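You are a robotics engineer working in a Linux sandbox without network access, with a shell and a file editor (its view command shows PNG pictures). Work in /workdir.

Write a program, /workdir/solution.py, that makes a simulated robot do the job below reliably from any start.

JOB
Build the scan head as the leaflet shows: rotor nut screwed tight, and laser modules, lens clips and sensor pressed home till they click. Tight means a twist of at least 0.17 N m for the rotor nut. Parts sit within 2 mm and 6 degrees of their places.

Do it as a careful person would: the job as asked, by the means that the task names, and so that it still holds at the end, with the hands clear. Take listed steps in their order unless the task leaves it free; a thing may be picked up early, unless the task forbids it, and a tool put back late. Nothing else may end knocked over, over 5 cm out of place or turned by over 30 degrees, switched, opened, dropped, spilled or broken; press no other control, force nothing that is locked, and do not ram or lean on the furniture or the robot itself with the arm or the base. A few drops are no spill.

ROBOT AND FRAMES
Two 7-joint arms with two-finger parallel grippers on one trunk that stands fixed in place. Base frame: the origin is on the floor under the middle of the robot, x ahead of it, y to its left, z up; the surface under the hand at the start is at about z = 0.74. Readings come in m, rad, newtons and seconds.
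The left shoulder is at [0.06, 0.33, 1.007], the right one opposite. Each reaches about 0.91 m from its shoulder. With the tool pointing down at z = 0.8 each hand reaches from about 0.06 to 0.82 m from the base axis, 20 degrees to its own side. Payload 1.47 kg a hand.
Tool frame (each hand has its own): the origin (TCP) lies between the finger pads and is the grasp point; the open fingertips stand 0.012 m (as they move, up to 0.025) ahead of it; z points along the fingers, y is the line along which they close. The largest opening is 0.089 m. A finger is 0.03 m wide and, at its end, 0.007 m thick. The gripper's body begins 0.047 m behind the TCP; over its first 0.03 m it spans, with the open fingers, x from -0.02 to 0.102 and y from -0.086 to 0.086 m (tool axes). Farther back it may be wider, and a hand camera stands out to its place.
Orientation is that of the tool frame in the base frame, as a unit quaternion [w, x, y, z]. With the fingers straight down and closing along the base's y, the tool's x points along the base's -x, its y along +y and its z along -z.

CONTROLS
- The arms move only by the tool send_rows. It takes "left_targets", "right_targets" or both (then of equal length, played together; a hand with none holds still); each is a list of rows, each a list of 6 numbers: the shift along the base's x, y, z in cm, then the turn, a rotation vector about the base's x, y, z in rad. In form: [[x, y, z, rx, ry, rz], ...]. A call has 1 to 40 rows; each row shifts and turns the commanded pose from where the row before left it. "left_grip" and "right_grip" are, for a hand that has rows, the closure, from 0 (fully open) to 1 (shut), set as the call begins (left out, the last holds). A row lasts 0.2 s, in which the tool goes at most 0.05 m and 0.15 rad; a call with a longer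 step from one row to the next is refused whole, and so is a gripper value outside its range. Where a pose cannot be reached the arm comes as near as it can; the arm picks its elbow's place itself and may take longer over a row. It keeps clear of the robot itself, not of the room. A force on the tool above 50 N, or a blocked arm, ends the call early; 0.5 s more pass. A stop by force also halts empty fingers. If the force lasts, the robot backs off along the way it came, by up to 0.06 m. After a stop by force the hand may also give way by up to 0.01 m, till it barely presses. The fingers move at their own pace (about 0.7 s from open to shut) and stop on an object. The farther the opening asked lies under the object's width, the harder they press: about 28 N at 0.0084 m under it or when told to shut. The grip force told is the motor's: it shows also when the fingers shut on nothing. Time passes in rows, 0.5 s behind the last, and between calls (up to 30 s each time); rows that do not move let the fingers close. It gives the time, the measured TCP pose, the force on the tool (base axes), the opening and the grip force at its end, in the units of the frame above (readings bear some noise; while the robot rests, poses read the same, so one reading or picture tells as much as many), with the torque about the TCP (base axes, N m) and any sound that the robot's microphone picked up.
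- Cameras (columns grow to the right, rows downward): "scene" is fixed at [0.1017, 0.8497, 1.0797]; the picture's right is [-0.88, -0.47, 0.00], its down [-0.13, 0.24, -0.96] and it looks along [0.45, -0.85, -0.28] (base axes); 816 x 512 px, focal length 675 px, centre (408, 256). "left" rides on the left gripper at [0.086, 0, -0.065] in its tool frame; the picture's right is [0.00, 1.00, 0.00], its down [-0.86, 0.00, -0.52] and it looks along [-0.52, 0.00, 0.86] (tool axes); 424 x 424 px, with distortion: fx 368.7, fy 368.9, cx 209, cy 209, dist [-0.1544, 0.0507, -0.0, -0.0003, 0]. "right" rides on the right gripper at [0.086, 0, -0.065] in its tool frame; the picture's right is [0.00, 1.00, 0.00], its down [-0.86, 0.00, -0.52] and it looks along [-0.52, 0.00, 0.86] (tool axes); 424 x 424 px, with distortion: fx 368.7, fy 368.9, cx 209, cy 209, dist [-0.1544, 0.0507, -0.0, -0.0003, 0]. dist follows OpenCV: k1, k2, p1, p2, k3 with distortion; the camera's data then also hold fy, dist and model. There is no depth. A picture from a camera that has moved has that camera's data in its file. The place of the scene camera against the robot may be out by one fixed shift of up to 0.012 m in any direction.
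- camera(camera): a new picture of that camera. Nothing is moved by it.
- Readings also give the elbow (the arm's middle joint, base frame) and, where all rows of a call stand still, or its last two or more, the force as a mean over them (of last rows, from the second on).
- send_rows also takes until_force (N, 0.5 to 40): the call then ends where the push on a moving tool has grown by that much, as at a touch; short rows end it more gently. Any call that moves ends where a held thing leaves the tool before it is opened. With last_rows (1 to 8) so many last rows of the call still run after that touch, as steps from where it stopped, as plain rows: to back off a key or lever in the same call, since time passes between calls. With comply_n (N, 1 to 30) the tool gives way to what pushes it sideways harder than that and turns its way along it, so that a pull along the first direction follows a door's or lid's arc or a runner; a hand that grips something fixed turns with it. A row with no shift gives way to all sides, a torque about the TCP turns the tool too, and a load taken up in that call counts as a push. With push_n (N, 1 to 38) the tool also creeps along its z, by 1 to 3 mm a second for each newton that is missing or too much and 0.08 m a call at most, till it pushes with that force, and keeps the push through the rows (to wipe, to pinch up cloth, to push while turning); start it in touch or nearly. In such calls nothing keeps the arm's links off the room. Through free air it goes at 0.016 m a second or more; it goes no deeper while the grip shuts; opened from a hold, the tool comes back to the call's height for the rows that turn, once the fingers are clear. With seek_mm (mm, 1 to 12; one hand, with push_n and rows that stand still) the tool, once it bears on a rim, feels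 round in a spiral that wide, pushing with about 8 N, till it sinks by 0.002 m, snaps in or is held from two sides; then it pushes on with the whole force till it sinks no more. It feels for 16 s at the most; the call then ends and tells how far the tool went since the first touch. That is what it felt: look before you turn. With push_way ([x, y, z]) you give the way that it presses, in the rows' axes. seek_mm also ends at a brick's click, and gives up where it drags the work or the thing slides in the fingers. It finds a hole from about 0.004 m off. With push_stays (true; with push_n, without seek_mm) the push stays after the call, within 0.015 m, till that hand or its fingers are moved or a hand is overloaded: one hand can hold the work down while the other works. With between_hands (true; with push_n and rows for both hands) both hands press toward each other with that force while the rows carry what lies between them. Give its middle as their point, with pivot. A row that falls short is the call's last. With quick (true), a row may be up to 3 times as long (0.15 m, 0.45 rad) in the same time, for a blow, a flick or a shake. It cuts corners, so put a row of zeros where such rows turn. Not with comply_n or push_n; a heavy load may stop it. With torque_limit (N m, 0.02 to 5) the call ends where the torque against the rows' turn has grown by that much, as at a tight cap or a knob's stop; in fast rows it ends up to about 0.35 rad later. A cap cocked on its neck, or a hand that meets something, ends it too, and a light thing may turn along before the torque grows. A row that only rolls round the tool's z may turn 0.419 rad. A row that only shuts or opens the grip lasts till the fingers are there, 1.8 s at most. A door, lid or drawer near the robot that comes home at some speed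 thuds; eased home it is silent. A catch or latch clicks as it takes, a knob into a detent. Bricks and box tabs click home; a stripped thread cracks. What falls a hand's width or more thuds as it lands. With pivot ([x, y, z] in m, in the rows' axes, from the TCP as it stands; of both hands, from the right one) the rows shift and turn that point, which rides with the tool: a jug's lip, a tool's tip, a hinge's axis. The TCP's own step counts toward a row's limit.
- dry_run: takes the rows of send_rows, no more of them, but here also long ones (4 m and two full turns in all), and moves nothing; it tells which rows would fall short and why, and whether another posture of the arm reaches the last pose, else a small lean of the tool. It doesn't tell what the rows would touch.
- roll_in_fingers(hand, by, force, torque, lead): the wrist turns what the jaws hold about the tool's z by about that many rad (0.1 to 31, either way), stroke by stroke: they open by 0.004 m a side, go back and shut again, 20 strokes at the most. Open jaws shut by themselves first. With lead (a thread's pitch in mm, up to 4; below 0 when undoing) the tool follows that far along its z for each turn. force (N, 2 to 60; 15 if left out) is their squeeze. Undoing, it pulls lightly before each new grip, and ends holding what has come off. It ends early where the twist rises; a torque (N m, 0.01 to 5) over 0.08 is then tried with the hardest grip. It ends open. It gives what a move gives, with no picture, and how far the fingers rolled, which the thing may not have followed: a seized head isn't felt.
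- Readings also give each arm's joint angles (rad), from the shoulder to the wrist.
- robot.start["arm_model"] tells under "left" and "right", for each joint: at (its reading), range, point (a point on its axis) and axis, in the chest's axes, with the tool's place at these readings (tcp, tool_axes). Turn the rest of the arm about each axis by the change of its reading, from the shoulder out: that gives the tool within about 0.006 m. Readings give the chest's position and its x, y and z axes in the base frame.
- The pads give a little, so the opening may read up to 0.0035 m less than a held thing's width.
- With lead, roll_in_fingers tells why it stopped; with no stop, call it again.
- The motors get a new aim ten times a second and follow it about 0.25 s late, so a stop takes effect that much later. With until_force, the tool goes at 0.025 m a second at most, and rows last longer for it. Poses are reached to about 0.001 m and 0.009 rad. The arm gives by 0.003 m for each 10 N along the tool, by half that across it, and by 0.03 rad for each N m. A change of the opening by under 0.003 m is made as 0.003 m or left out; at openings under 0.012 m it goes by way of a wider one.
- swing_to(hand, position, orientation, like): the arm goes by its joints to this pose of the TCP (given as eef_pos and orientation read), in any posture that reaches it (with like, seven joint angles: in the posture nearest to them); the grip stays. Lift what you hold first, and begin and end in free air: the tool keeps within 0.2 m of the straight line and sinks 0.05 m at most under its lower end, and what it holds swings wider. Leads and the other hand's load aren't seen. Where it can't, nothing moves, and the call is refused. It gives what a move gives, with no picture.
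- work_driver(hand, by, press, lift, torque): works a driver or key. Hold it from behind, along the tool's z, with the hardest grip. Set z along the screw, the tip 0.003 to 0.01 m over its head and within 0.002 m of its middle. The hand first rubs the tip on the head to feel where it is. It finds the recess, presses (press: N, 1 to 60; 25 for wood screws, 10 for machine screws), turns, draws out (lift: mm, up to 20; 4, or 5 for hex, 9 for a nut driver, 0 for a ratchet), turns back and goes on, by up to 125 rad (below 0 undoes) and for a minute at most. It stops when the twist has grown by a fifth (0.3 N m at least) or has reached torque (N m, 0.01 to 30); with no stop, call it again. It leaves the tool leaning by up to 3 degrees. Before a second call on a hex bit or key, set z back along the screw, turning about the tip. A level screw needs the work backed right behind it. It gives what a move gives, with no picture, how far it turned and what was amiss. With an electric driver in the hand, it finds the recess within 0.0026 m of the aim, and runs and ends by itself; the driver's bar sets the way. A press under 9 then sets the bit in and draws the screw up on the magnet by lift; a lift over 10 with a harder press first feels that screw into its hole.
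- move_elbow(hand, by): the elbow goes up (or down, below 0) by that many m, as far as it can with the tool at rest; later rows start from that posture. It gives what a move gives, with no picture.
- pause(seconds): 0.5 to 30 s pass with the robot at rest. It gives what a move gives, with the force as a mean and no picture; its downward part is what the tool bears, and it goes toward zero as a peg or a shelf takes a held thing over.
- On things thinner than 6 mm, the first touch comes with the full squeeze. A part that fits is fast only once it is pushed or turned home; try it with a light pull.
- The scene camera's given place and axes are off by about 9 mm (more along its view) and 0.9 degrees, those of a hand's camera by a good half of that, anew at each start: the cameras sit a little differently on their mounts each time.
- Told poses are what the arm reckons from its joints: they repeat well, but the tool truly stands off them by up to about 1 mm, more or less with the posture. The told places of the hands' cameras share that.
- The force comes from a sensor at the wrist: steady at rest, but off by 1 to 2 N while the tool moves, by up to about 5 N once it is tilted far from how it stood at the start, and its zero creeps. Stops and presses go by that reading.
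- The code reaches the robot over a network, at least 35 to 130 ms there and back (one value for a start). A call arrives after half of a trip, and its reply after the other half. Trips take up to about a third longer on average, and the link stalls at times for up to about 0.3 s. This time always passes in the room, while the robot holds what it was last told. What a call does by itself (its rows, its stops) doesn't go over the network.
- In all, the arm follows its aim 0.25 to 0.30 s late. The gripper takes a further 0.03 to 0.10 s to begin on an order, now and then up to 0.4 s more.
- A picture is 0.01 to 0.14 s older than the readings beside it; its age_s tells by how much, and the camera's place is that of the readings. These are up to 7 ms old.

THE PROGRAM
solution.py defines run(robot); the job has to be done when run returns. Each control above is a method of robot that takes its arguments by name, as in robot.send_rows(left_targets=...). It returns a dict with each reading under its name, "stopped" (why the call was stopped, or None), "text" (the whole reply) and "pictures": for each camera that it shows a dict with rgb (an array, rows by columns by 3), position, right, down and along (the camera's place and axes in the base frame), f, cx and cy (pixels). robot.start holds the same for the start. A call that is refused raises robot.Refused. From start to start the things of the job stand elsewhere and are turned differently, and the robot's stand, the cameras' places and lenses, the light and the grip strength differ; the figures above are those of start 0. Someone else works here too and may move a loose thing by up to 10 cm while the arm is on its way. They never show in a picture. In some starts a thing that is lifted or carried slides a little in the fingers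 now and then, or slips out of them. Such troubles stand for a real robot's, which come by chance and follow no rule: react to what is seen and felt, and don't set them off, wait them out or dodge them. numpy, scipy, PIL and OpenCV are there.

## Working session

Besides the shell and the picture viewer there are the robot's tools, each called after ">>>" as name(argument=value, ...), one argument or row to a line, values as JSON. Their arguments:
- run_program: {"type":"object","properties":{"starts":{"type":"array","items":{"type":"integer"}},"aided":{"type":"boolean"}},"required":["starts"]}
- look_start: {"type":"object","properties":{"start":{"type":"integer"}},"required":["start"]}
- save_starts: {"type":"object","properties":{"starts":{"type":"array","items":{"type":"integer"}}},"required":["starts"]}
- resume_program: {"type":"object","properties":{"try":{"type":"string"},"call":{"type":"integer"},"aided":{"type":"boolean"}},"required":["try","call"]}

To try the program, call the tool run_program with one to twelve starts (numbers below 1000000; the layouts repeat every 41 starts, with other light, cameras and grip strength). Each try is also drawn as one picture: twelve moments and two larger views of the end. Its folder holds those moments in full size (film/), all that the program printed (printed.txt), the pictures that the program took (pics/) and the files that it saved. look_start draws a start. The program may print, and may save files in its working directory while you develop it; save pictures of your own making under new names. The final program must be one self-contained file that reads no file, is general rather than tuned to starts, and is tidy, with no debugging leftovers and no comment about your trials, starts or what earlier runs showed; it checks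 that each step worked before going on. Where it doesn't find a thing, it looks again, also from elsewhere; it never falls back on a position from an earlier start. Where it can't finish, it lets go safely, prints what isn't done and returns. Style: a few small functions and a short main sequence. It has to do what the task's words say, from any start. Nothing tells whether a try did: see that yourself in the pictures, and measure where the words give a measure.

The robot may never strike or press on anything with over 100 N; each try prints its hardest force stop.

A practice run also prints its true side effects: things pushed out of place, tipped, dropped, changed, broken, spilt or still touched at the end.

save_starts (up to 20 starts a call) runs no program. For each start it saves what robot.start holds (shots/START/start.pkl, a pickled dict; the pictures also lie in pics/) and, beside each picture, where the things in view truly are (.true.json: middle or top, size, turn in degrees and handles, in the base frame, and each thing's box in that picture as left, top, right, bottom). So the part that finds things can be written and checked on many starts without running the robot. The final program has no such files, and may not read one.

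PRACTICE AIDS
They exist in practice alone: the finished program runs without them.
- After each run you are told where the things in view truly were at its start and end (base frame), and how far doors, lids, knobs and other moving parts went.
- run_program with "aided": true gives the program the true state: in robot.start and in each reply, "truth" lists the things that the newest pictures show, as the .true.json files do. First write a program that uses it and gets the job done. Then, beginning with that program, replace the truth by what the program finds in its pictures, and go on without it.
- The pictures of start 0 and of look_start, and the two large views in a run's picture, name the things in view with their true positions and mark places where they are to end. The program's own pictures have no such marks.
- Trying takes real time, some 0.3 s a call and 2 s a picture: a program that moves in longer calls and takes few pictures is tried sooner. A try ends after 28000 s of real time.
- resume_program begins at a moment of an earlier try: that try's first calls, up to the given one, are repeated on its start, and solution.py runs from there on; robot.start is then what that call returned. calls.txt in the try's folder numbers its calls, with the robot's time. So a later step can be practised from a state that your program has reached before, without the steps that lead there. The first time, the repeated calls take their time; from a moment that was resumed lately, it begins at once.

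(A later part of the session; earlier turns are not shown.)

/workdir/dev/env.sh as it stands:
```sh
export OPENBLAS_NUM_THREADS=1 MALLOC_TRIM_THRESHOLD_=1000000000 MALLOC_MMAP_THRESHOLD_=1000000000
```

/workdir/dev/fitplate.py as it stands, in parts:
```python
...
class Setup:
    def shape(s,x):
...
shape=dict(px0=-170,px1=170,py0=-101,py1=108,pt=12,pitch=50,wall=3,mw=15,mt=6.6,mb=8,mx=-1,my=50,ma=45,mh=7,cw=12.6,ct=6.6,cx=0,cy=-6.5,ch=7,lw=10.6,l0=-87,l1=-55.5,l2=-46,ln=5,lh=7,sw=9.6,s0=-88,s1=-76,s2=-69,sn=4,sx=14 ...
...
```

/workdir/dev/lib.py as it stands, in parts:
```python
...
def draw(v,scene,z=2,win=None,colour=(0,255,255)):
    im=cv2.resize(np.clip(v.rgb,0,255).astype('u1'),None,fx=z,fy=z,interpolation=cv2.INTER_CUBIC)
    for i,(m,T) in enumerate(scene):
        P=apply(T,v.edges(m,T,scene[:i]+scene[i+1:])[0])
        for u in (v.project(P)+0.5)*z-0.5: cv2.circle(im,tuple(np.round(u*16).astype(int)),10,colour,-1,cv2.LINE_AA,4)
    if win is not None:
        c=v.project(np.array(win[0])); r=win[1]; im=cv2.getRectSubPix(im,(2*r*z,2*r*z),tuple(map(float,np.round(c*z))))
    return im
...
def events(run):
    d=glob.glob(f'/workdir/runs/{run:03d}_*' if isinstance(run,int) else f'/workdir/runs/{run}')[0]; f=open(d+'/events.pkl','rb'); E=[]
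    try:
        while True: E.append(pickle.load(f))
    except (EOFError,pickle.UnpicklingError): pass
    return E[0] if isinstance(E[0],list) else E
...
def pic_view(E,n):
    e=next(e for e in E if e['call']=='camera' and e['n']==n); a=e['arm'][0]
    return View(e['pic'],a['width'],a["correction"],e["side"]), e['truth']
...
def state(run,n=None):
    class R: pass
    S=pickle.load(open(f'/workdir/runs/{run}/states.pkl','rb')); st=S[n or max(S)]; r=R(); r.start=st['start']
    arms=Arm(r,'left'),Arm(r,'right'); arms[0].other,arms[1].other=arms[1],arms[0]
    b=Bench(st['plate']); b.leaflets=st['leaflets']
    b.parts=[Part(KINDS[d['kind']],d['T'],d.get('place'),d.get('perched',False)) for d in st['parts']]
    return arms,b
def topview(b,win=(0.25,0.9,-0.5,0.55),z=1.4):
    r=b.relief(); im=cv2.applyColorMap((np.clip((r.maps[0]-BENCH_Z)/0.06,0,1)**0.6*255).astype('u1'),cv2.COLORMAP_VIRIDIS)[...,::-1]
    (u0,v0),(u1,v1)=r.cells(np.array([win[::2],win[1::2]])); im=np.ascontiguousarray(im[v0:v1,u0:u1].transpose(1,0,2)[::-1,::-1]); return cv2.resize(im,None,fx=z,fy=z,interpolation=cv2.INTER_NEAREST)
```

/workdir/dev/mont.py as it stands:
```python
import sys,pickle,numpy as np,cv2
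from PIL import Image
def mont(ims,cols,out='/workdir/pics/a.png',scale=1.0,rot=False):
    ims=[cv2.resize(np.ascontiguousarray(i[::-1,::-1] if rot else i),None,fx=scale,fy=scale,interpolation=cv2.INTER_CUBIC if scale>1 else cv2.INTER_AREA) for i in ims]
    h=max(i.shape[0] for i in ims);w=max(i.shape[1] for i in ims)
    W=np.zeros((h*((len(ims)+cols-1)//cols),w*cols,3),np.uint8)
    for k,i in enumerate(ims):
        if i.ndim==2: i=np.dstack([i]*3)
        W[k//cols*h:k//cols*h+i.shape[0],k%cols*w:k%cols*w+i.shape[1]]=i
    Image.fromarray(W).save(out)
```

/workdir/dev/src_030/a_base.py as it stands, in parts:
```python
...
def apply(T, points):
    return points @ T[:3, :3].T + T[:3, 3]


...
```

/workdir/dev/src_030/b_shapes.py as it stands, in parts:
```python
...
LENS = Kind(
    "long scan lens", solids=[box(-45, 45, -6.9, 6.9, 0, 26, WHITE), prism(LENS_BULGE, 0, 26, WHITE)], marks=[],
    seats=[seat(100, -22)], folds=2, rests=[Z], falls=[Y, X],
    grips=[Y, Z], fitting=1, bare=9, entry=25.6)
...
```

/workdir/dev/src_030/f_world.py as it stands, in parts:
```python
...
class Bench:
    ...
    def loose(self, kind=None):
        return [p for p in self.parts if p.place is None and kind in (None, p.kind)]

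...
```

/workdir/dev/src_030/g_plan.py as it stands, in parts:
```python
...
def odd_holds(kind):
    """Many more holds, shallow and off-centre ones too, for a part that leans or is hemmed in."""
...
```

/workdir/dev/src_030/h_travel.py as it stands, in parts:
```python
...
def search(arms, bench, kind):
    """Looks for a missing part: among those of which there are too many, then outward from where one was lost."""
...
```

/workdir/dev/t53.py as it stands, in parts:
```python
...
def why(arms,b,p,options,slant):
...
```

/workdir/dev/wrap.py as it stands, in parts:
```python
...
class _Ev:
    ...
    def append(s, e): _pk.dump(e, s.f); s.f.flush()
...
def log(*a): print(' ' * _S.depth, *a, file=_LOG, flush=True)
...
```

```bash
cd /workdir; for d in runs/030_*; do echo == $d; grep "TROUBLE\|LOSE\|HUNT\|REFUSED\|NOTRIGHT\|way_out\|making_room\|> search" $d/log.txt | cut -c1-170 | uniq | head -24; done
```

```text
== runs/030_start60
   #145 swing_to REFUSED it found no way there; nothing moved {'hand': 'right', 'position': [0.703, -0.044, 0.849], 'like': [0.408, 0.812, 0.0, 1.245, 0.048, 0.917, -0.29
   #147 swing_to REFUSED it found no way there; nothing moved {'hand': 'right', 'position': [0.704, -0.044, 0.869], 'like': [0.407, 0.791, 0.0, 1.221, 0.047, 0.962, -0.29
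   #149 swing_to REFUSED it found no way there; nothing moved {'hand': 'right', 'position': [0.706, -0.042, 0.931], 'like': [0.407, 0.76, 0.0, 1.096, 0.046, 1.117, -0.289
   TROUBLE set_down there is no free way
   NOTRIGHT collimator lens 1
   TROUBLE set_down a move was stopped: stopped (right hand): the held thing left the tool; the commanded pose is now the measured one
   LOSE laser module [428.84 239.75 841.34]
    HUNT laser module 0.09 None None
  > search ['laser module'] n=438 real=1057 cpu=251
    HUNT laser module 0.1 None None
   NOTRIGHT polygon mirror 1
   TROUBLE put_in a rotor nut did not go in
    TROUBLE set_down a move was stopped: stopped in row 1 (right hand): the held thing left the tool; the commanded pose is now the measured one
   LOSE rotor nut [ 562.8  -124.84  839.17]
    HUNT rotor nut 0.09 (array([ 562.49, -125.57,  804.02]), array([ 0.08, -0.04,  1.  ]), True) (array([3.49, 1.43, 1.02]), 0)
   LOSE rotor nut [ 562.49 -125.57  804.02]
    HUNT rotor nut 0.025 (array([ 562.58, -125.55,  803.84]), array([ 0.1 , -0.04,  0.99]), True) (array([3.58, 1.45, 0.84]), 0)
  > way_out ['rotor nut'] n=638 real=1624 cpu=464
    TROUBLE screw the rotor nut did not get tight
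   TROUBLE put_in the rotor nut did not get tight
   LOSE rotor nut [ 562.33 -126.38  797.9 ]
    HUNT rotor nut 0.09 None None
  > search ['rotor nut'] n=686 real=1690 cpu=488
    HUNT rotor nut 0.1 None None
== runs/030_start61
   #413 swing_to REFUSED it found no way there; nothing moved {'hand': 'right', 'position': [0.434, 0.233, 0.875], 'like': [1.302, 0.958, 0.0, 1.172, -1.135, 1.431, 2.12]
  > way_out ['long scan lens'] n=526 real=1220 cpu=245
  > making_room ['long scan lens'] n=526 real=1226 cpu=247
   > way_out ['long scan lens'] n=526 real=1226 cpu=247
  > way_out ['long scan lens'] n=528 real=1238 cpu=250
  > making_room ['long scan lens'] n=528 real=1240 cpu=251
   > way_out ['long scan lens'] n=528 real=1240 cpu=251
  > way_out ['long scan lens'] n=530 real=1250 cpu=253
  > making_room ['long scan lens'] n=530 real=1252 cpu=254
   > way_out ['long scan lens'] n=530 real=1252 cpu=254
  > way_out ['long scan lens'] n=532 real=1259 cpu=257
  > making_room ['long scan lens'] n=532 real=1260 cpu=257
   > way_out ['long scan lens'] n=532 real=1260 cpu=257
  > way_out ['long scan lens'] n=534 real=1265 cpu=260
  > making_room ['long scan lens'] n=534 real=1268 cpu=261
   > way_out ['long scan lens'] n=534 real=1268 cpu=261
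  > way_out ['long scan lens'] n=536 real=1278 cpu=264
  > making_room ['long scan lens'] n=536 real=1281 cpu=266
   > way_out ['long scan lens'] n=536 real=1281 cpu=266
  > way_out ['long scan lens'] n=538 real=1294 cpu=270
  > making_room ['long scan lens'] n=538 real=1298 cpu=272
   > way_out ['long scan lens'] n=538 real=1298 cpu=272
  > way_out ['long scan lens'] n=540 real=1308 cpu=275
  > making_room ['long scan lens'] n=540 real=1310 cpu=276
== runs/030_start62
   TROUBLE set_down a move was stopped: stopped in row 2 (left hand): the held thing left the tool; the commanded pose is now the measured one
   LOSE laser module [692.54 110.5  800.27]
    HUNT laser module 0.09 (array([681.21,  76.56, 750.  ]), array([1., 0., 0.]), False) (array([-0.79, -0.44,  0.  ]), 90)
   TROUBLE put_in a move was stopped: stopped (left hand): the held thing left the tool; the commanded pose is now the measured one
   LOSE laser module [485.78 -19.82 825.99]
    HUNT laser module 0.09 (array([484.48, -55.94, 768.1 ]), array([-0.94,  0.02, -0.33]), True) (array([-0.52,  0.06, -0.9 ]), 112)
   LOSE laser module [484.48 -55.94 768.1 ]
    HUNT laser module 0.025 (array([484.47, -56.14, 767.78]), array([-0.94,  0.01, -0.34]), True) (array([-0.53, -0.14, -1.22]), 112)
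  > way_out ['laser module'] n=379 real=1130 cpu=293
== runs/030_start63
 > search ['collimator lens'] n=44 real=142 cpu=34
   NOTRIGHT collimator lens 1
   TROUBLE pick a laser module doesn't lie as it seemed to
   LOSE laser module [397.47  85.76 749.65]
    HUNT laser module 0.025 None None
  > search ['laser module'] n=247 real=500 cpu=119
   TROUBLE set_down a move was stopped: stopped in row 4 (left hand): the held thing left the tool; the commanded pose is now the measured one
   LOSE laser module [496.72 141.79 891.24]
    HUNT laser module 0.09 None None
  > search ['laser module'] n=308 real=761 cpu=196
   TROUBLE put_in a move was stopped: stopped (left hand): the held thing left the tool; the commanded pose is now the measured one
   LOSE laser module [435.81 103.91 826.33]
    HUNT laser module 0.09 (array([435.14, 112.74, 755.  ]), array([0., 0., 1.]), False) (array([1.14, 0.74, 0.  ]), 0)
   TROUBLE put_in a clamp ring did not go in
== runs/030_start64
   TROUBLE pick a laser module doesn't lie as it seemed to
   LOSE laser module [394.99 249.05 749.89]
    HUNT laser module 0.025 None None
  > search ['laser module'] n=261 real=568 cpu=129
    HUNT laser module 0.1 (array([331.41, 217.64, 750.  ]), array([1., 0., 0.]), False) (array([0.41, 0.64, 0.  ]), 90)
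   TROUBLE put_in a lens clip did not go in
== runs/030_start65
 > search ['collimator lens'] n=46 real=160 cpu=37
  > way_out ['laser module'] n=432 real=855 cpu=180
   #698 swing_to REFUSED it found no way there; nothing moved {'hand': 'right', 'position': [0.704, -0.134, 0.847], 'like': [0.312, 0.76, 0.0, 1.31, -0.074, 0.991, 0.716]
   #700 swing_to REFUSED it found no way there; nothing moved {'hand': 'right', 'position': [0.705, -0.135, 0.868], 'like': [0.313, 0.738, 0.0, 1.289, -0.074, 1.032, 0.71
   #702 swing_to REFUSED it found no way there; nothing moved {'hand': 'right', 'position': [0.708, -0.136, 0.929], 'like': [0.314, 0.697, 0.0, 1.184, -0.078, 1.171, 0.70
   TROUBLE set_down there is no free way
== runs/030_start66
   #123 swing_to REFUSED it found no way there; nothing moved {'hand': 'left', 'position': [0.768, 0.278, 0.839], 'like': [0.066, 0.841, 0.0, 1.224, 0.035, 0.898, 0.05], 
   #125 swing_to REFUSED it found no way there; nothing moved {'hand': 'left', 'position': [0.77, 0.28, 0.879], 'like': [0.065, 0.8, 0.0, 1.18, 0.024, 0.976, 0.056], 'ori
   #127 swing_to REFUSED it found no way there; nothing moved {'hand': 'left', 'position': [0.776, 0.281, 0.941], 'like': [0.065, 0.785, 0.0, 1.033, 0.011, 1.126, 0.054],
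   TROUBLE set_down there is no free way
   #427 swing_to REFUSED it found no way there; nothing moved {'hand': 'right', 'position': [0.426, 0.277, 0.882], 'like': [1.31, 0.898, 0.0, 1.27, -1.266, 1.229, 2.086],
   #429 swing_to REFUSED it found no way there; nothing moved {'hand': 'right', 'position': [0.426, 0.277, 0.882], 'like': [1.31, 0.898, 0.0, 1.27, -1.266, 1.229, 2.086],
   #431 swing_to REFUSED it found no way there; nothing moved {'hand': 'right', 'position': [0.426, 0.277, 0.942], 'like': [1.314, 0.806, 0.0, 1.268, -1.234, 1.261, 1.994
   TROUBLE set_down there is no free way
   NOTRIGHT polygon mirror 1
   TROUBLE set_down a move was stopped: stopped (right hand): the held thing left the tool; the commanded pose is now the measured one
   LOSE lens clip [ 542.34 -218.84  797.04]
    HUNT lens clip 0.09 (array([ 541.28, -219.63,  746.9 ]), array([1., 0., 0.]), False) (array([ -35.72, -148.63,  -20.1 ]), 0)
== runs/030_start67
 > search ['beam mirror'] n=46 real=161 cpu=38
   #219 swing_to REFUSED it found no way there; nothing moved {'hand': 'left', 'position': [0.448, 0.221, 0.845], 'like': [0.342, 0.269, 0.0, 2.047, -0.133, 1.247, -0.234
   TROUBLE pick a laser module doesn't lie as it seemed to
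   LOSE laser module [737.09 324.07 749.53]
    HUNT laser module 0.025 None None
  > search ['laser module'] n=400 real=834 cpu=171
  NOTRIGHT collimator lens 4
```

View /workdir/runs/030_start60/film.png

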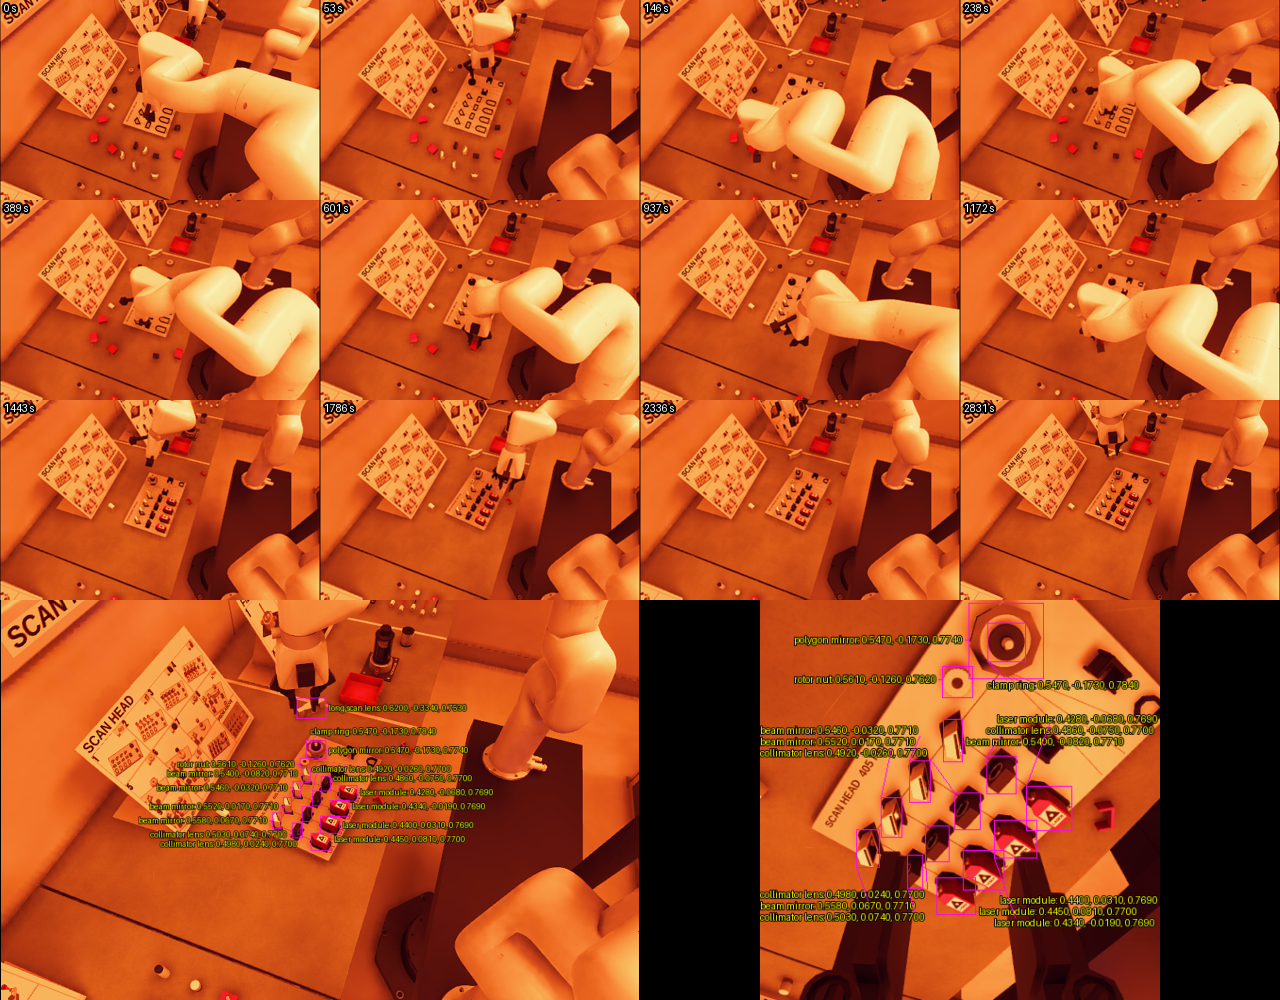

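```bash
cd /workdir; awk '/> inspect \[.rotor nut/{f=1} f' runs/030_start60/log.txt | head -95 | cut -c1-430
```

```text
  > inspect ['rotor nut'] n=584 real=1554 cpu=444
  > next_step ['rotor nut'] n=586 real=1558 cpu=447
   step ('right', 'lean', 0, 0, 'w', 0.0234, 'place', 0, 0.12, 'at [ 701.94 -168.01  747.56] up [ 0. -0.  1.] to [ 561.82 -125.19  787.86]')
  > pick ['right', 'rotor nut'] n=586 real=1561 cpu=448
   #587 send r 1 {'right_grip': 0.62} t=1334 p=[ 709.  -178.7  845.5] F=[ 0.4 -1.  -0.4] M=[0.15 0.08 0.02] w=33.5  
   #590 send r 1 {'until_force': 8} t=1343 p=[ 701.8 -167.5  802.4] F=[ 0.5 -1.   0. ] M=[0.15 0.08 0.01] w=33.5  
   fit[pick] pic#591 share=0.97/64 moved=[ 0.38 -0.55  0.41 -0.03 -0.17 -0.54] truth-prior=[ 0.06 -0.99  0.44] tilt=0 yaw=142.0
   #592 send r 2 {'until_force': 5} t=1345 p=[ 702.4 -168.8  767.8] F=[ 0.5 -1.  -0.1] M=[0.15 0.09 0.01] w=33.5  
   #593 send r 1 {'right_grip': 1.0} t=1346 p=[ 702.4 -168.7  767.8] F=[ 0.3 -1.1 -0.2] M=[0.17 0.08 0.01] w=23.7  
  > bring_in ['right'] n=593 real=1566 cpu=449
  > put_in ['right'] n=593 real=1566 cpu=449
   #597 send r 1 {'until_force': 8} t=1355 p=[ 561.3 -125.3  836.4] F=[ 0.4 -1.3 -0.6] M=[0.21 0.07 0.02] w=23.7  
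   fit[plate_seen] pic#598 share=0.90/430 moved=[ 0.53  0.19  0.54 -0.1  -0.12  0.12] 
   SLIDE rotor nut tool frame [0.29 0.65 5.57] tilt 1
   #599 send r 6 {'until_force': 4} t=1357 p=[ 562.5 -124.5  829.1] F=[ 0.4 -1.1  0. ] M=[0.14 0.11 0.02] w=23.7 STOP the force on the tool changed by as much as was asked 
   #600 send r 1 {'push_n': 8, 'seek_mm': 3} t=1367 p=[ 561.8 -125.   827.9] F=[ 0.  -1.1 -0.2] M=[0.15 0.05 0.02] w=23.1 STOP it sank and bears again, or is held from two sides the right tool went since the first touch: [-0.0008, -0.0005, -0.0014]
   TROUBLE put_in a rotor nut did not go in
  > recover ['right'] n=600 real=1581 cpu=449
   #601 send r 1 {'right_grip': 1.0} t=1368 p=[ 561.8 -125.   827.9] F=[-0.9 -1.8 -0.2] M=[0.15 0.07 0.03] w=23.1  
   > set_down ['right'] n=601 real=1582 cpu=449
    #602 send r 1  t=1369 p=[ 562.2 -124.9  859.1] F=[ 0.2 -1.1 -0.3] M=[0.17 0.04 0.02] w=0.0 STOP the held thing left the tool 
    TROUBLE set_down a move was stopped: stopped in row 1 (right hand): the held thing left the tool; the commanded pose is now the measured one
   #603 send r 1 {'right_grip': 1.0} t=1370 p=[ 562.3 -124.9  859. ] F=[ 0.5 -1.1 -0.5] M=[0.17 0.1  0.01] w=0.0  
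   #604 send r 1 {'right_grip': 0.62} t=1371 p=[ 562.2 -124.9  858.9] F=[ 0.5 -1.1 -0.5] M=[0.16 0.09 0.01] w=32.8  
   LOSE rotor nut [ 562.8  -124.84  839.17]
   > hunt ['rotor nut'] n=605 real=1586 cpu=450
    #619 send r 3 {'until_force': 8} t=1403 p=[ 568.1 -124.2  923.1] F=[ 0.4 -1.1 -0.4] M=[0.16 0.05 0.08] w=32.8  
    fit[plate_seen] pic#622 share=0.90/1895 moved=[-1.64 -0.76 -0.4  -0.03  0.05 -0.77] 
    fit[plate_seen] pic#622 share=0.93/693 moved=[-2.97 -1.91 -1.01 -0.06  0.04 -0.45] 
    fallen views=4 ev=6.9 1.0 share=0.81
    HUNT rotor nut 0.09 (array([ 562.49, -125.57,  804.02]), array([ 0.08, -0.04,  1.  ]), True) (array([3.49, 1.43, 1.02]), 0)
  > inspect ['rotor nut'] n=622 real=1604 cpu=456
   LOSE rotor nut [ 562.49 -125.57  804.02]
   > hunt ['rotor nut'] n=622 real=1604 cpu=456
    #635 send r 3 {'until_force': 8} t=1443 p=[ 567.5 -124.8  922.9] F=[ 0.1 -1.1 -0.1] M=[0.16 0.02 0.06] w=32.8  
    fit[plate_seen] pic#638 share=0.92/697 moved=[-3.06 -1.63 -0.51  0.    0.03 -0.36] 
    fit[plate_seen] pic#638 share=0.93/1917 moved=[-1.53 -0.78  0.32  0.08 -0.08 -0.75] 
    fallen views=4 ev=5.9 0.9 share=0.75
    HUNT rotor nut 0.025 (array([ 562.58, -125.55,  803.84]), array([ 0.1 , -0.04,  0.99]), True) (array([3.58, 1.45, 0.84]), 0)
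  > way_out ['rotor nut'] n=638 real=1624 cpu=464
   step ('right', 'lean', 6, 0, 'w', 0.0234, 'place', None, 0.0, 'at [ 562.58 -125.55  803.84] up [ 0.1  -0.04  0.99] to [ 521.56 -256.16  740.  ]')
  > pick ['right', 'rotor nut'] n=638 real=1628 cpu=469
   #639 send r 1 {'right_grip': 0.67} t=1456 p=[ 565.3 -121.   922.9] F=[ 0.2 -1.3 -0.4] M=[0.18 0.03 0.07] w=28.9  
   fit[pick] pic#641 share=0.43/93 moved=[-2.35 -1.94 -0.21  0.04  0.09 -2.01] truth-prior=[-3.58 -1.45 -0.84] tilt=0 yaw=-104.0
   #642 send r 2 {'until_force': 5} t=1461 p=[ 561.1 -125.   822.5] F=[ 0.  -1.9  0.1] M=[0.13 0.07 0.03] w=29.1  
   #643 send r 1 {'right_grip': 1.0} t=1462 p=[ 559.6 -127.1  821.5] F=[-2.8 -4.4  0.6] M=[0.05 0.12 0.03] w=23.7  
  > bring_in ['right'] n=643 real=1633 cpu=469
  > set_down ['right'] n=643 real=1633 cpu=469
   #646 send r 2 {'until_force': 8} t=1468 p=[ 522.3 -256.2  795.8] F=[ 0.2 -1.2 -0.6] M=[0.17 0.04 0.02] w=23.1  
   #647 send r 10 {'until_force': 3} t=1471 p=[ 522.5 -256.8  768. ] F=[ 0.4 -1.1 -0.2] M=[0.18 0.05 0.01] w=23.1 STOP the force on the tool changed by as much as was asked 
   #648 send r 1 {'right_grip': 0.67} t=1472 p=[ 522.  -258.4  768. ] F=[ 0.3 -3.7  0.1] M=[0.11 0.05 0.01] w=28.9  
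  > inspect ['rotor nut'] n=649 real=1640 cpu=469
  > next_step ['rotor nut'] n=652 real=1652 cpu=479
   step ('right', 'lean', 0, 0, 'w', 0.0234, 'place', 0, 0.12, 'at [ 519.12 -257.3   747.71] up [0. 0. 1.] to [ 561.82 -125.19  787.86]')
  > pick ['right', 'rotor nut'] n=652 real=1653 cpu=480
   #653 send r 1 {'right_grip': 0.62} t=1490 p=[ 535.  -259.4  845.7] F=[ 0.3 -1.1 -0.3] M=[ 0.17  0.06 -0.01] w=33.3  
   #655 send r 1 {'until_force': 8} t=1493 p=[ 519.  -257.8  802.6] F=[ 0.1 -1.1 -0.3] M=[0.16 0.03 0.01] w=33.3  
   fit[pick] pic#656 share=0.91/64 moved=[ 0.31  0.2  -0.41 -0.13  0.03  0.72] truth-prior=[-0.12  0.3   0.29] tilt=0 yaw=-90.0
   #657 send r 2 {'until_force': 5} t=1496 p=[ 519.2 -257.3  767.2] F=[ 0.1 -1.2 -0.1] M=[0.17 0.04 0.02] w=33.3  
   #658 send r 1 {'right_grip': 1.0} t=1496 p=[ 519.2 -257.3  767.2] F=[ 0.  -1.2 -0.2] M=[0.17 0.03 0.02] w=23.7  
  > bring_in ['right'] n=658 real=1657 cpu=480
  > put_in ['right'] n=658 real=1657 cpu=480
   #661 send r 1 {'until_force': 8} t=1502 p=[ 562.3 -124.8  837.3] F=[ 0.1 -1.2 -0.5] M=[0.19 0.02 0.02] w=23.7  
   fit[plate_seen] pic#662 share=0.20/318 moved=[ 1.22  1.81  1.97 -0.5   0.45 -0.18] 
   SLIDE rotor nut tool frame [-0.34  0.01 -0.61] tilt 1
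   #663 send r 6 {'until_force': 4} t=1504 p=[ 562.1 -125.3  821.9] F=[ 0.2 -1.2 -0.6] M=[0.19 0.05 0.02] w=23.7  
   > screw ['right'] n=663 real=1661 cpu=481
    #664 roll r 0 {'by': 22, 'force': 25, 'torque': 0.24, 'lead': 1.0} t=1525 p=[ 562.5 -126.4  817.8] F=[ 0.1 -1.2 -0.1] M=[0.18 0.03 0.  ] w=0.0 STOP the grip shut on nothing fingers rolled: 3.491 | strokes: 2
    #665 roll r 0 {'by': 22, 'force': 25, 'torque': 0.24, 'lead': 1.0} t=1527 p=[ 562.5 -126.4  817.8] F=[ 0.1 -1.3 -0.1] M=[0.18 0.03 0.  ] w=0.0 STOP the jaws are shut, and hold nothing fingers rolled: 0.0 | strokes: 0
    #666 roll r 0 {'by': 22, 'force': 25, 'torque': 0.24, 'lead': 1.0} t=1529 p=[ 562.5 -126.4  817.8] F=[ 0.  -1.3 -0.2] M=[0.19 0.02 0.  ] w=0.0 STOP the jaws are shut, and hold nothing fingers rolled: 0.0 | strokes: 0
    #667 roll r 0 {'by': 22, 'force': 25, 'torque': 0.24, 'lead': 1.0} t=1531 p=[ 562.5 -126.4  817.8] F=[ 0.1 -1.1 -0.2] M=[0.17 0.04 0.  ] w=0.0 STOP the jaws are shut, and hold nothing fingers rolled: 0.0 | strokes: 0
    TROUBLE screw the rotor nut did not get tight
   TROUBLE put_in the rotor nut did not get tight
  > recover ['right'] n=667 real=1668 cpu=481
   #668 send r 1 {'right_grip': 1.0} t=1532 p=[ 562.5 -126.4  817.8] F=[ 0.1 -1.1 -0.1] M=[0.16 0.04 0.  ] w=0.0  
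   #669 send r 1 {'right_grip': 0.62} t=1533 p=[ 562.5 -126.4  817.8] F=[ 0.  -1.2 -0.2] M=[0.17 0.02 0.  ] w=32.8  
   LOSE rotor nut [ 562.33 -126.38  797.9 ]
   > hunt ['rotor nut'] n=670 real=1669 cpu=481
    #683 send r 3 {'until_force': 8} t=1565 p=[ 567.6 -125.4  923.4] F=[ 0.1 -1.2 -0.6] M=[0.18 0.01 0.07] w=32.8  
    fit[plate_seen] pic#686 share=0.14/1924 moved=[ 1.15  1.59  0.   -0.39 -0.22 -0.09] 
    fit[plate_seen] pic#686 share=0.14/715 moved=[ 0.14 -1.2   3.93 -0.11  0.24  0.07] 
    fallen views=4 ev=-0.0 -0.0 share=0.00
    HUNT rotor nut 0.09 None None
  > search ['rotor nut'] n=686 real=1690 cpu=488
   > hunt ['rotor nut'] n=688 real=1693 cpu=489
    #701 send r 3 {'until_force': 8} t=1603 p=[ 567.8 -124.7  922.7] F=[ 0.  -1.2 -0.4] M=[ 0.17 -0.01  0.06] w=32.8  
    fit[plate_seen] pic#704 share=0.14/695 moved=[-0.49 -0.84  1.18  0.07 -0.08  0.38] 
    fit[plate_seen] pic#704 share=0.14/1964 moved=[ 1.11  1.75 -0.47 -0.42 -0.11 -0.11] 
    fallen views=4 ev=1.1 -0.0 share=0.50
    HUNT rotor nut 0.1 None None
   > hunt ['rotor nut'] n=706 real=1718 cpu=498
    #719 send r 3 {'until_force': 8} t=1644 p=[ 524.2 -209.9  922.7] F=[ 0.  -1.2 -0.6] M=[ 0.17 -0.02  0.07] w=32.8  
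    fit[plate_seen] pic#722 share=0.10/439 moved=[ 1.61  1.58 -1.1  -0.06 -0.1   0.31] 
    fit[plate_seen] pic#722 share=0.11/1285 moved=[-0.73 -1.34  1.43 -0.21  0.25 -0.67] 
    fallen views=4 ev=2.0 -0.0 share=0.71
```

```bash
cd /workdir; for f in runs/02[5-8]_*/log.txt runs/030*/log.txt; do grep -B4 "did not go in" $f | grep "SLIDE\|did not go\|seek_mm" | sed "s|^|$(basename $(dirname $f)) |; s/F=.*STOP//" | cut -c1-250; done; echo; python - <<'E'
import glob,re,numpy as np
sh=[];mv=[]
for f in glob.glob('/workdir/runs/02[6-8]_*/log.txt')+glob.glob('/workdir/runs/030*/log.txt'):
    if 'start60' in f: continue
    L=open(f).read().split('\n')
    for i,l in enumerate(L):
        m=re.search(r'fit\[plate_seen\].*share=([\d.]+)/(\d+) moved=\[([^\]]*)\]',l)
        if m and 'until_force' in L[i-1] and i>1 and any('put_in' in x for x in L[i-3:i]):
            sh.append((float(m[1]),int(m[2]),f[14:25])); mv.append(list(map(float,m[3].split())))
print(len(sh),sorted(sh)[:12]); print(sorted(sh,key=lambda s:s[1])[:5]); mv=np.array(mv); print(np.percentile(np.hypot(mv[:,0],mv[:,1]),[50,90,99,100]),np.percentile(abs(mv[:,5]),[50,90,99,100]))
E
grep -B12 -A30 "NOTRIGHT collimator lens 4" runs/030_start67/log.txt | cut -c1-200
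```

```text
026_start34    SLIDE beam mirror tool frame [-1.36 -0.52  5.1 ] tilt 0
026_start34    #168 send l 1 {'push_n': 8, 'seek_mm': 3} t=338 p=[643.9  15.1 802. ]  it sank and bears again, or is held from two sides the left tool went since the first touch: [-0.0015, 0.0004, 0.0005]
026_start34    TROUBLE put_in a beam mirror did not go in
026_start36    SLIDE long scan lens tool frame [-0.92  0.01 -0.58] tilt 0
026_start36    #570 send r 1 {'push_n': 8, 'seek_mm': 3} t=1413 p=[ 578.3 -268.7  803.5]  it sank and bears again, or is held from two sides the right tool went since the first touch: [-0.0005, 0.0015, -0.0101]
026_start36    TROUBLE put_in a long scan lens did not go in
026_start36    #623 send r 1 {'push_n': 18, 'seek_mm': 3} t=1537 p=[ 577.3 -309.9  811.9]  it sank and bears again, or is held from two sides the right tool went since the first touch: [-0.0011, 0.0005, -0.0014]
026_start36    TROUBLE put_in a lens clip did not go in
026_start38    SLIDE clamp ring tool frame [ 0.44  0.96 -1.  ] tilt 0
026_start38    #566 send r 1 {'push_n': 8, 'seek_mm': 3} t=1250 p=[ 660.6 -174.   811.2]  it sank and bears again, or is held from two sides the right tool went since the first touch: [-0.0002, -0.0006, -0.0139]
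026_start38    TROUBLE put_in a clamp ring did not go in
026_start38    SLIDE clamp ring tool frame [ 0.62  1.24 -0.44] tilt 0
026_start38    #587 send r 1 {'push_n': 8, 'seek_mm': 3} t=1306 p=[ 660.8 -173.9  813.4]  it sank and bears again, or is held from two sides the right tool went since the first touch: [-0.0003, -0.0005, -0.0111]
026_start38    TROUBLE put_in a clamp ring did not go in
026_start38    SLIDE clamp ring tool frame [ 0.93  1.11 -0.48] tilt 0
026_start38    #608 send r 1 {'push_n': 8, 'seek_mm': 3} t=1355 p=[ 660.2 -174.4  817.2]  it sank and bears again, or is held from two sides the right tool went since the first touch: [-0.0008, -0.0005, -0.0076]
026_start38    TROUBLE put_in a clamp ring did not go in
026_start38    #759 send r 1 {'push_n': 18, 'seek_mm': 3} t=1865 p=[ 573.9 -130.3  812. ]  it sank and bears again, or is held from two sides the right tool went since the first touch: [-0.003, -0.0022, -0.0015]
026_start38    TROUBLE put_in a lens clip did not go in
026_start39    SLIDE long scan lens tool frame [ 0.08 -0.3   2.83] tilt 2
026_start39    #584 send r 1 {'push_n': 8, 'seek_mm': 3} t=1546 p=[ 478.3 -269.7  806.2]  it sank and bears again, or is held from two sides the right tool went since the first touch: [-0.0001, 0.0013, -0.008]
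026_start39    TROUBLE put_in a long scan lens did not go in
027_start46    SLIDE long scan lens tool frame [-2.72 -0.18  0.95] tilt 1
027_start46    #541 send r 1 {'push_n': 8, 'seek_mm': 3} t=1216 p=[ 527.8 -117.7  807.5]  it sank and bears again, or is held from two sides the right tool went since the first touch: [-0.001, 0.002, -0.0071]
027_start46    TROUBLE put_in a long scan lens did not go in
027_start49    SLIDE beam mirror tool frame [-0.93 -0.01  5.57] tilt 0
027_start49    #59 send l 1 {'push_n': 8, 'seek_mm': 3} t=112 p=[544.7 115.9 801.6]  it sank and bears again, or is held from two sides the left tool went since the first touch: [-0.0004, 0.0005, -0.005]
027_start49    TROUBLE put_in a beam mirror did not go in
027_start52    #633 send r 1 {'push_n': 18, 'seek_mm': 3} t=1361 p=[ 478.  -260.8  801.7]  the force on the tool passed its limit at 50 N (the readings are from after the stop) the right tool went since the first touch: [-0.0002, -0.0018, -0.0114] | 
027_start52    TROUBLE put_in a lens clip did not go in
028_start55    #595 send r 1 {'push_n': 18, 'seek_mm': 3} t=1338 p=[ 575.2 -211.8  810.3]  it sank and bears again, or is held from two sides the right tool went since the first touch: [0.0, -0.002, -0.0027]
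028_start55    TROUBLE put_in a lens clip did not go in
030_start60    SLIDE rotor nut tool frame [0.29 0.65 5.57] tilt 1
030_start60    #600 send r 1 {'push_n': 8, 'seek_mm': 3} t=1367 p=[ 561.8 -125.   827.9]  it sank and bears again, or is held from two sides the right tool went since the first touch: [-0.0008, -0.0005, -0.0014]
030_start60    TROUBLE put_in a rotor nut did not go in
030_start63    SLIDE clamp ring tool frame [-0.43 -0.17 -0.8 ] tilt 0
030_start63    #588 send r 1 {'push_n': 8, 'seek_mm': 3} t=1255 p=[ 563.  -224.2  818.8]  it sank and bears again, or is held from two sides the right tool went since the first touch: [-0.0001, -0.0001, -0.0063]
030_start63    TROUBLE put_in a clamp ring did not go in
030_start63    SLIDE clamp ring tool frame [-1.52 -0.26 -0.63] tilt 0
030_start63    #611 send r 1 {'push_n': 8, 'seek_mm': 3} t=1298 p=[ 562.  -224.5  819.9]  it sank and bears again, or is held from two sides the right tool went since the first touch: [-0.0006, -0.0008, -0.0056]
030_start63    TROUBLE put_in a clamp ring did not go in
030_start63    SLIDE clamp ring tool frame [-1.23 -0.92 -0.85] tilt 0
030_start63    #635 send r 1 {'push_n': 8, 'seek_mm': 3} t=1343 p=[ 562.3 -224.6  820.1]  it sank and bears again, or is held from two sides the right tool went since the first touch: [-0.0013, -0.0009, -0.0059]
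030_start63    TROUBLE put_in a clamp ring did not go in
030_start63    SLIDE clamp ring tool frame [-1.37 -0.05 -0.06] tilt 0
030_start63    #659 send r 1 {'push_n': 8, 'seek_mm': 3} t=1387 p=[ 563.4 -224.   819.7]  it sank and bears again, or is held from two sides the right tool went since the first touch: [-0.0001, 0.0001, -0.0055]
030_start63    TROUBLE put_in a clamp ring did not go in
030_start63    SLIDE clamp ring tool frame [-0.87 -0.25 -0.36] tilt 0
030_start63    #683 send r 1 {'push_n': 8, 'seek_mm': 3} t=1431 p=[ 562.2 -224.7  819.6]  it sank and bears again, or is held from two sides the right tool went since the first touch: [-0.0009, -0.0008, -0.0061]
030_start63    TROUBLE put_in a clamp ring did not go in
030_start64    #682 send l 1 {'push_n': 18, 'seek_mm': 3} t=1587 p=[476.2 -30.6 812.9]  it sank and bears again, or is held from two sides the left tool went since the first touch: [-0.0009, 0.0001, -0.0007]
030_start64    TROUBLE put_in a lens clip did not go in

630 [(0.72, 389, '027_start47'), (0.72, 800, '027_start51'), (0.72, 825, '026_start34'), (0.74, 558, '026_start36'), (0.74, 704, '028_start53'), (0.75, 770, '026_start36'), (0.75, 794, '026_start44'), (0.76, 809, '026_start33'), (0.76, 888, '030_start62'), (0.77, 916, '026_start36'), (0.78, 703, '027_start52'), (0.78, 758, '026_start33')]
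[(0.93, 150, '027_start47'), (0.91, 150, '026_start38'), (0.94, 156, '026_start33'), (0.93, 157, '028_start54'), (0.91, 157, '026_start37')]
[0.60224277 1.45465729 2.08588682 2.60311352] [0.07   0.28   0.6055 0.7   ]
 > review [] n=662 real=1367 cpu=251
  fit[plate_seen] pic#674 share=0.98/3051 moved=[ 1.14  0.18 -0.15 -0.05 -0.05  0.26] 
  fit[sits_right] pic#674 share=0.94/306 moved=[ 0.47  0.71  0.16  0.94 -1.1  -0.04] truth-prior=[0.2  0.87 0.27] tilt=0 yaw=-45.0
  fit[sits_right] pic#674 share=0.89/143 moved=[ 0.06  0.68 -0.06  0.77  0.21  0.35] truth-prior=[ 0.34 -0.28  0.28] tilt=0 yaw=-90.0
  fit[sits_right] pic#674 share=0.94/87 moved=[-0.24  0.13 -0.48  0.9   0.33  1.36] truth-prior=[ 0.61 -0.28  0.31] tilt=0 yaw=90.0
  fit[sits_right] pic#674 share=0.87/182 moved=[ 0.16  0.11  0.09 -0.37  0.27  0.41] truth-prior=[ 0.2  -0.28  0.26] tilt=0 yaw=-90.0
  fit[sits_right] pic#674 share=0.91/171 moved=[-0.39  0.67 -0.18  1.24  0.42  0.31] truth-prior=[ 0.47 -0.28  0.3 ] tilt=0 yaw=90.0
  fit[sits_right] pic#674 share=0.95/289 moved=[ 0.25  1.03  0.2   1.84 -1.44 -0.11] truth-prior=[ 0.34 -0.13  0.29] tilt=0 yaw=-45.0
  fit[sits_right] pic#674 share=0.98/190 moved=[ 0.11 -0.11  0.07  0.05 -0.59 -0.36] truth-prior=[ 0.61 -0.13  0.32] tilt=0 yaw=-45.0
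  fit[sits_right] pic#674 share=0.98/245 moved=[-0.43  0.31  0.2   0.39 -0.43  0.  ] truth-prior=[ 0.47 -0.13  0.3 ] tilt=0 yaw=-45.0
  fit[sits_right] pic#674 share=0.00/0 moved=[0. 0. 0. 0. 0. 0.] 
  fit[sits_right] pic#674 share=0.00/63 moved=[ 0.01 -0.    0.    0.    0.02  0.  ] 
  NOTRIGHT collimator lens 4
 END n=679 t=1542.8 real=1384 cpu=254
```

```bash
cd /workdir/dev; . ./env.sh; cat t53.py; cat > tv.py <<'E'
from lib import *
from t53 import why
arms,b=state('030_start61')
p=b.loose(LENS)[0]; print(p.middle,apply(inv(b.plate),p.middle), b.leaflets[0][:3,3])
print(why(arms,b,p,odd_holds(LENS),.7))
E=events('030_start61')
ns=[e['n'] for e in E if e['call']=='camera']
ims=[draw(pic_view(E,n)[0],[],1) for n in (ns[-3],ns[-2])]
t=topview(b); ims.append(cv2.resize(t,(464,int(464*t.shape[0]/t.shape[1]))))
ims[-1]=np.vstack([ims[-1],np.zeros((464-len(ims[-1]),464,3),'u1')])
mont(ims,3)
E
python tv.py
```

```text
from lib import *
def why(arms,b,p,options,slant):
    relief=b.relief(p); cnt={}
    for hold in options:
        T=p.T@hold.G; f,h=hand_points(hold.width,hold.gap)
        if not (T[2,2]<-.35 and abs(T[2,1])<slant): continue
        if relief.room(apply(T,f),1.5*MM)<=.3*MM: r='fingers'
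        elif relief.room(apply(T,h),9*MM)<=3*MM: r='hand'
        else:
            r=[]
            for arm in arms:
                j,w,good=arm.postures(T[None]); j=j[0]; w=w[0]; err=norm(arm.chain(j[None])[0][0][:3,3]-T[:3,3]); s=norm(w-arm.shoulder)
                lim=np.minimum(j-arm.limits[:,0],arm.limits[:,1]-j)
                r.append('far' if s>.633 or err>MM else 'wx' if w[0]<=.14 else f'lim{lim.argmin()+1}' if lim.min()<=.14 else 'j6' if j[5]<=.25 else 'j1' if j[0]>=1.25 else 'j7' if abs(j[6])>=2.85 else 'wrist' if relief.room(w[None,None],.06)[0]<=.06 else 'OK')
            r='/'.join(r)
        cnt[r]=cnt.get(r,0)+1
    return cnt
if __name__=='__main__':
  ims=[]
  for run,n,kind,at in (('026_start41',None,CLIP,(.258,-.315)),('026_start37',300,LASER,(.742,.249)),('026_start37',440,POLYGON,(.747,-.313)),('026_start33',560,CLIP,(.403,-.392))):
    S=pickle.load(open(f'/workdir/runs/{run}/states.pkl','rb')); n=max(k for k in S if k<=(n or 9999)); arms,b=state(run,n); p=min(b.loose(kind),key=lambda p:norm(p.middle[:2]-at))
    print(run,p.middle,apply(inv(b.plate),p.middle),p.T[2,:3],why(arms,b,p,holds(kind),.15),why(arms,b,p,odd_holds(kind),.7))
    r=b.relief(); im=cv2.applyColorMap((np.clip((r.maps[0]-BENCH_Z)/0.06,0,1)**0.6*255).astype('u1'),cv2.COLORMAP_VIRIDIS)[...,::-1]
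    u,v=r.cells(p.middle); ims.append(cv2.resize(np.ascontiguousarray(im[v-85:v+85,u-85:u+85].transpose(1,0,2)[::-1,::-1]),None,fx=2,fy=2,interpolation=0))
  mont(ims,4)
[ 0.8  -0.31  0.75] [ 0.29  0.2  -0.  ] [ 0.83 -0.09  0.75]
{'hand': 138, 'fingers': 218}
```

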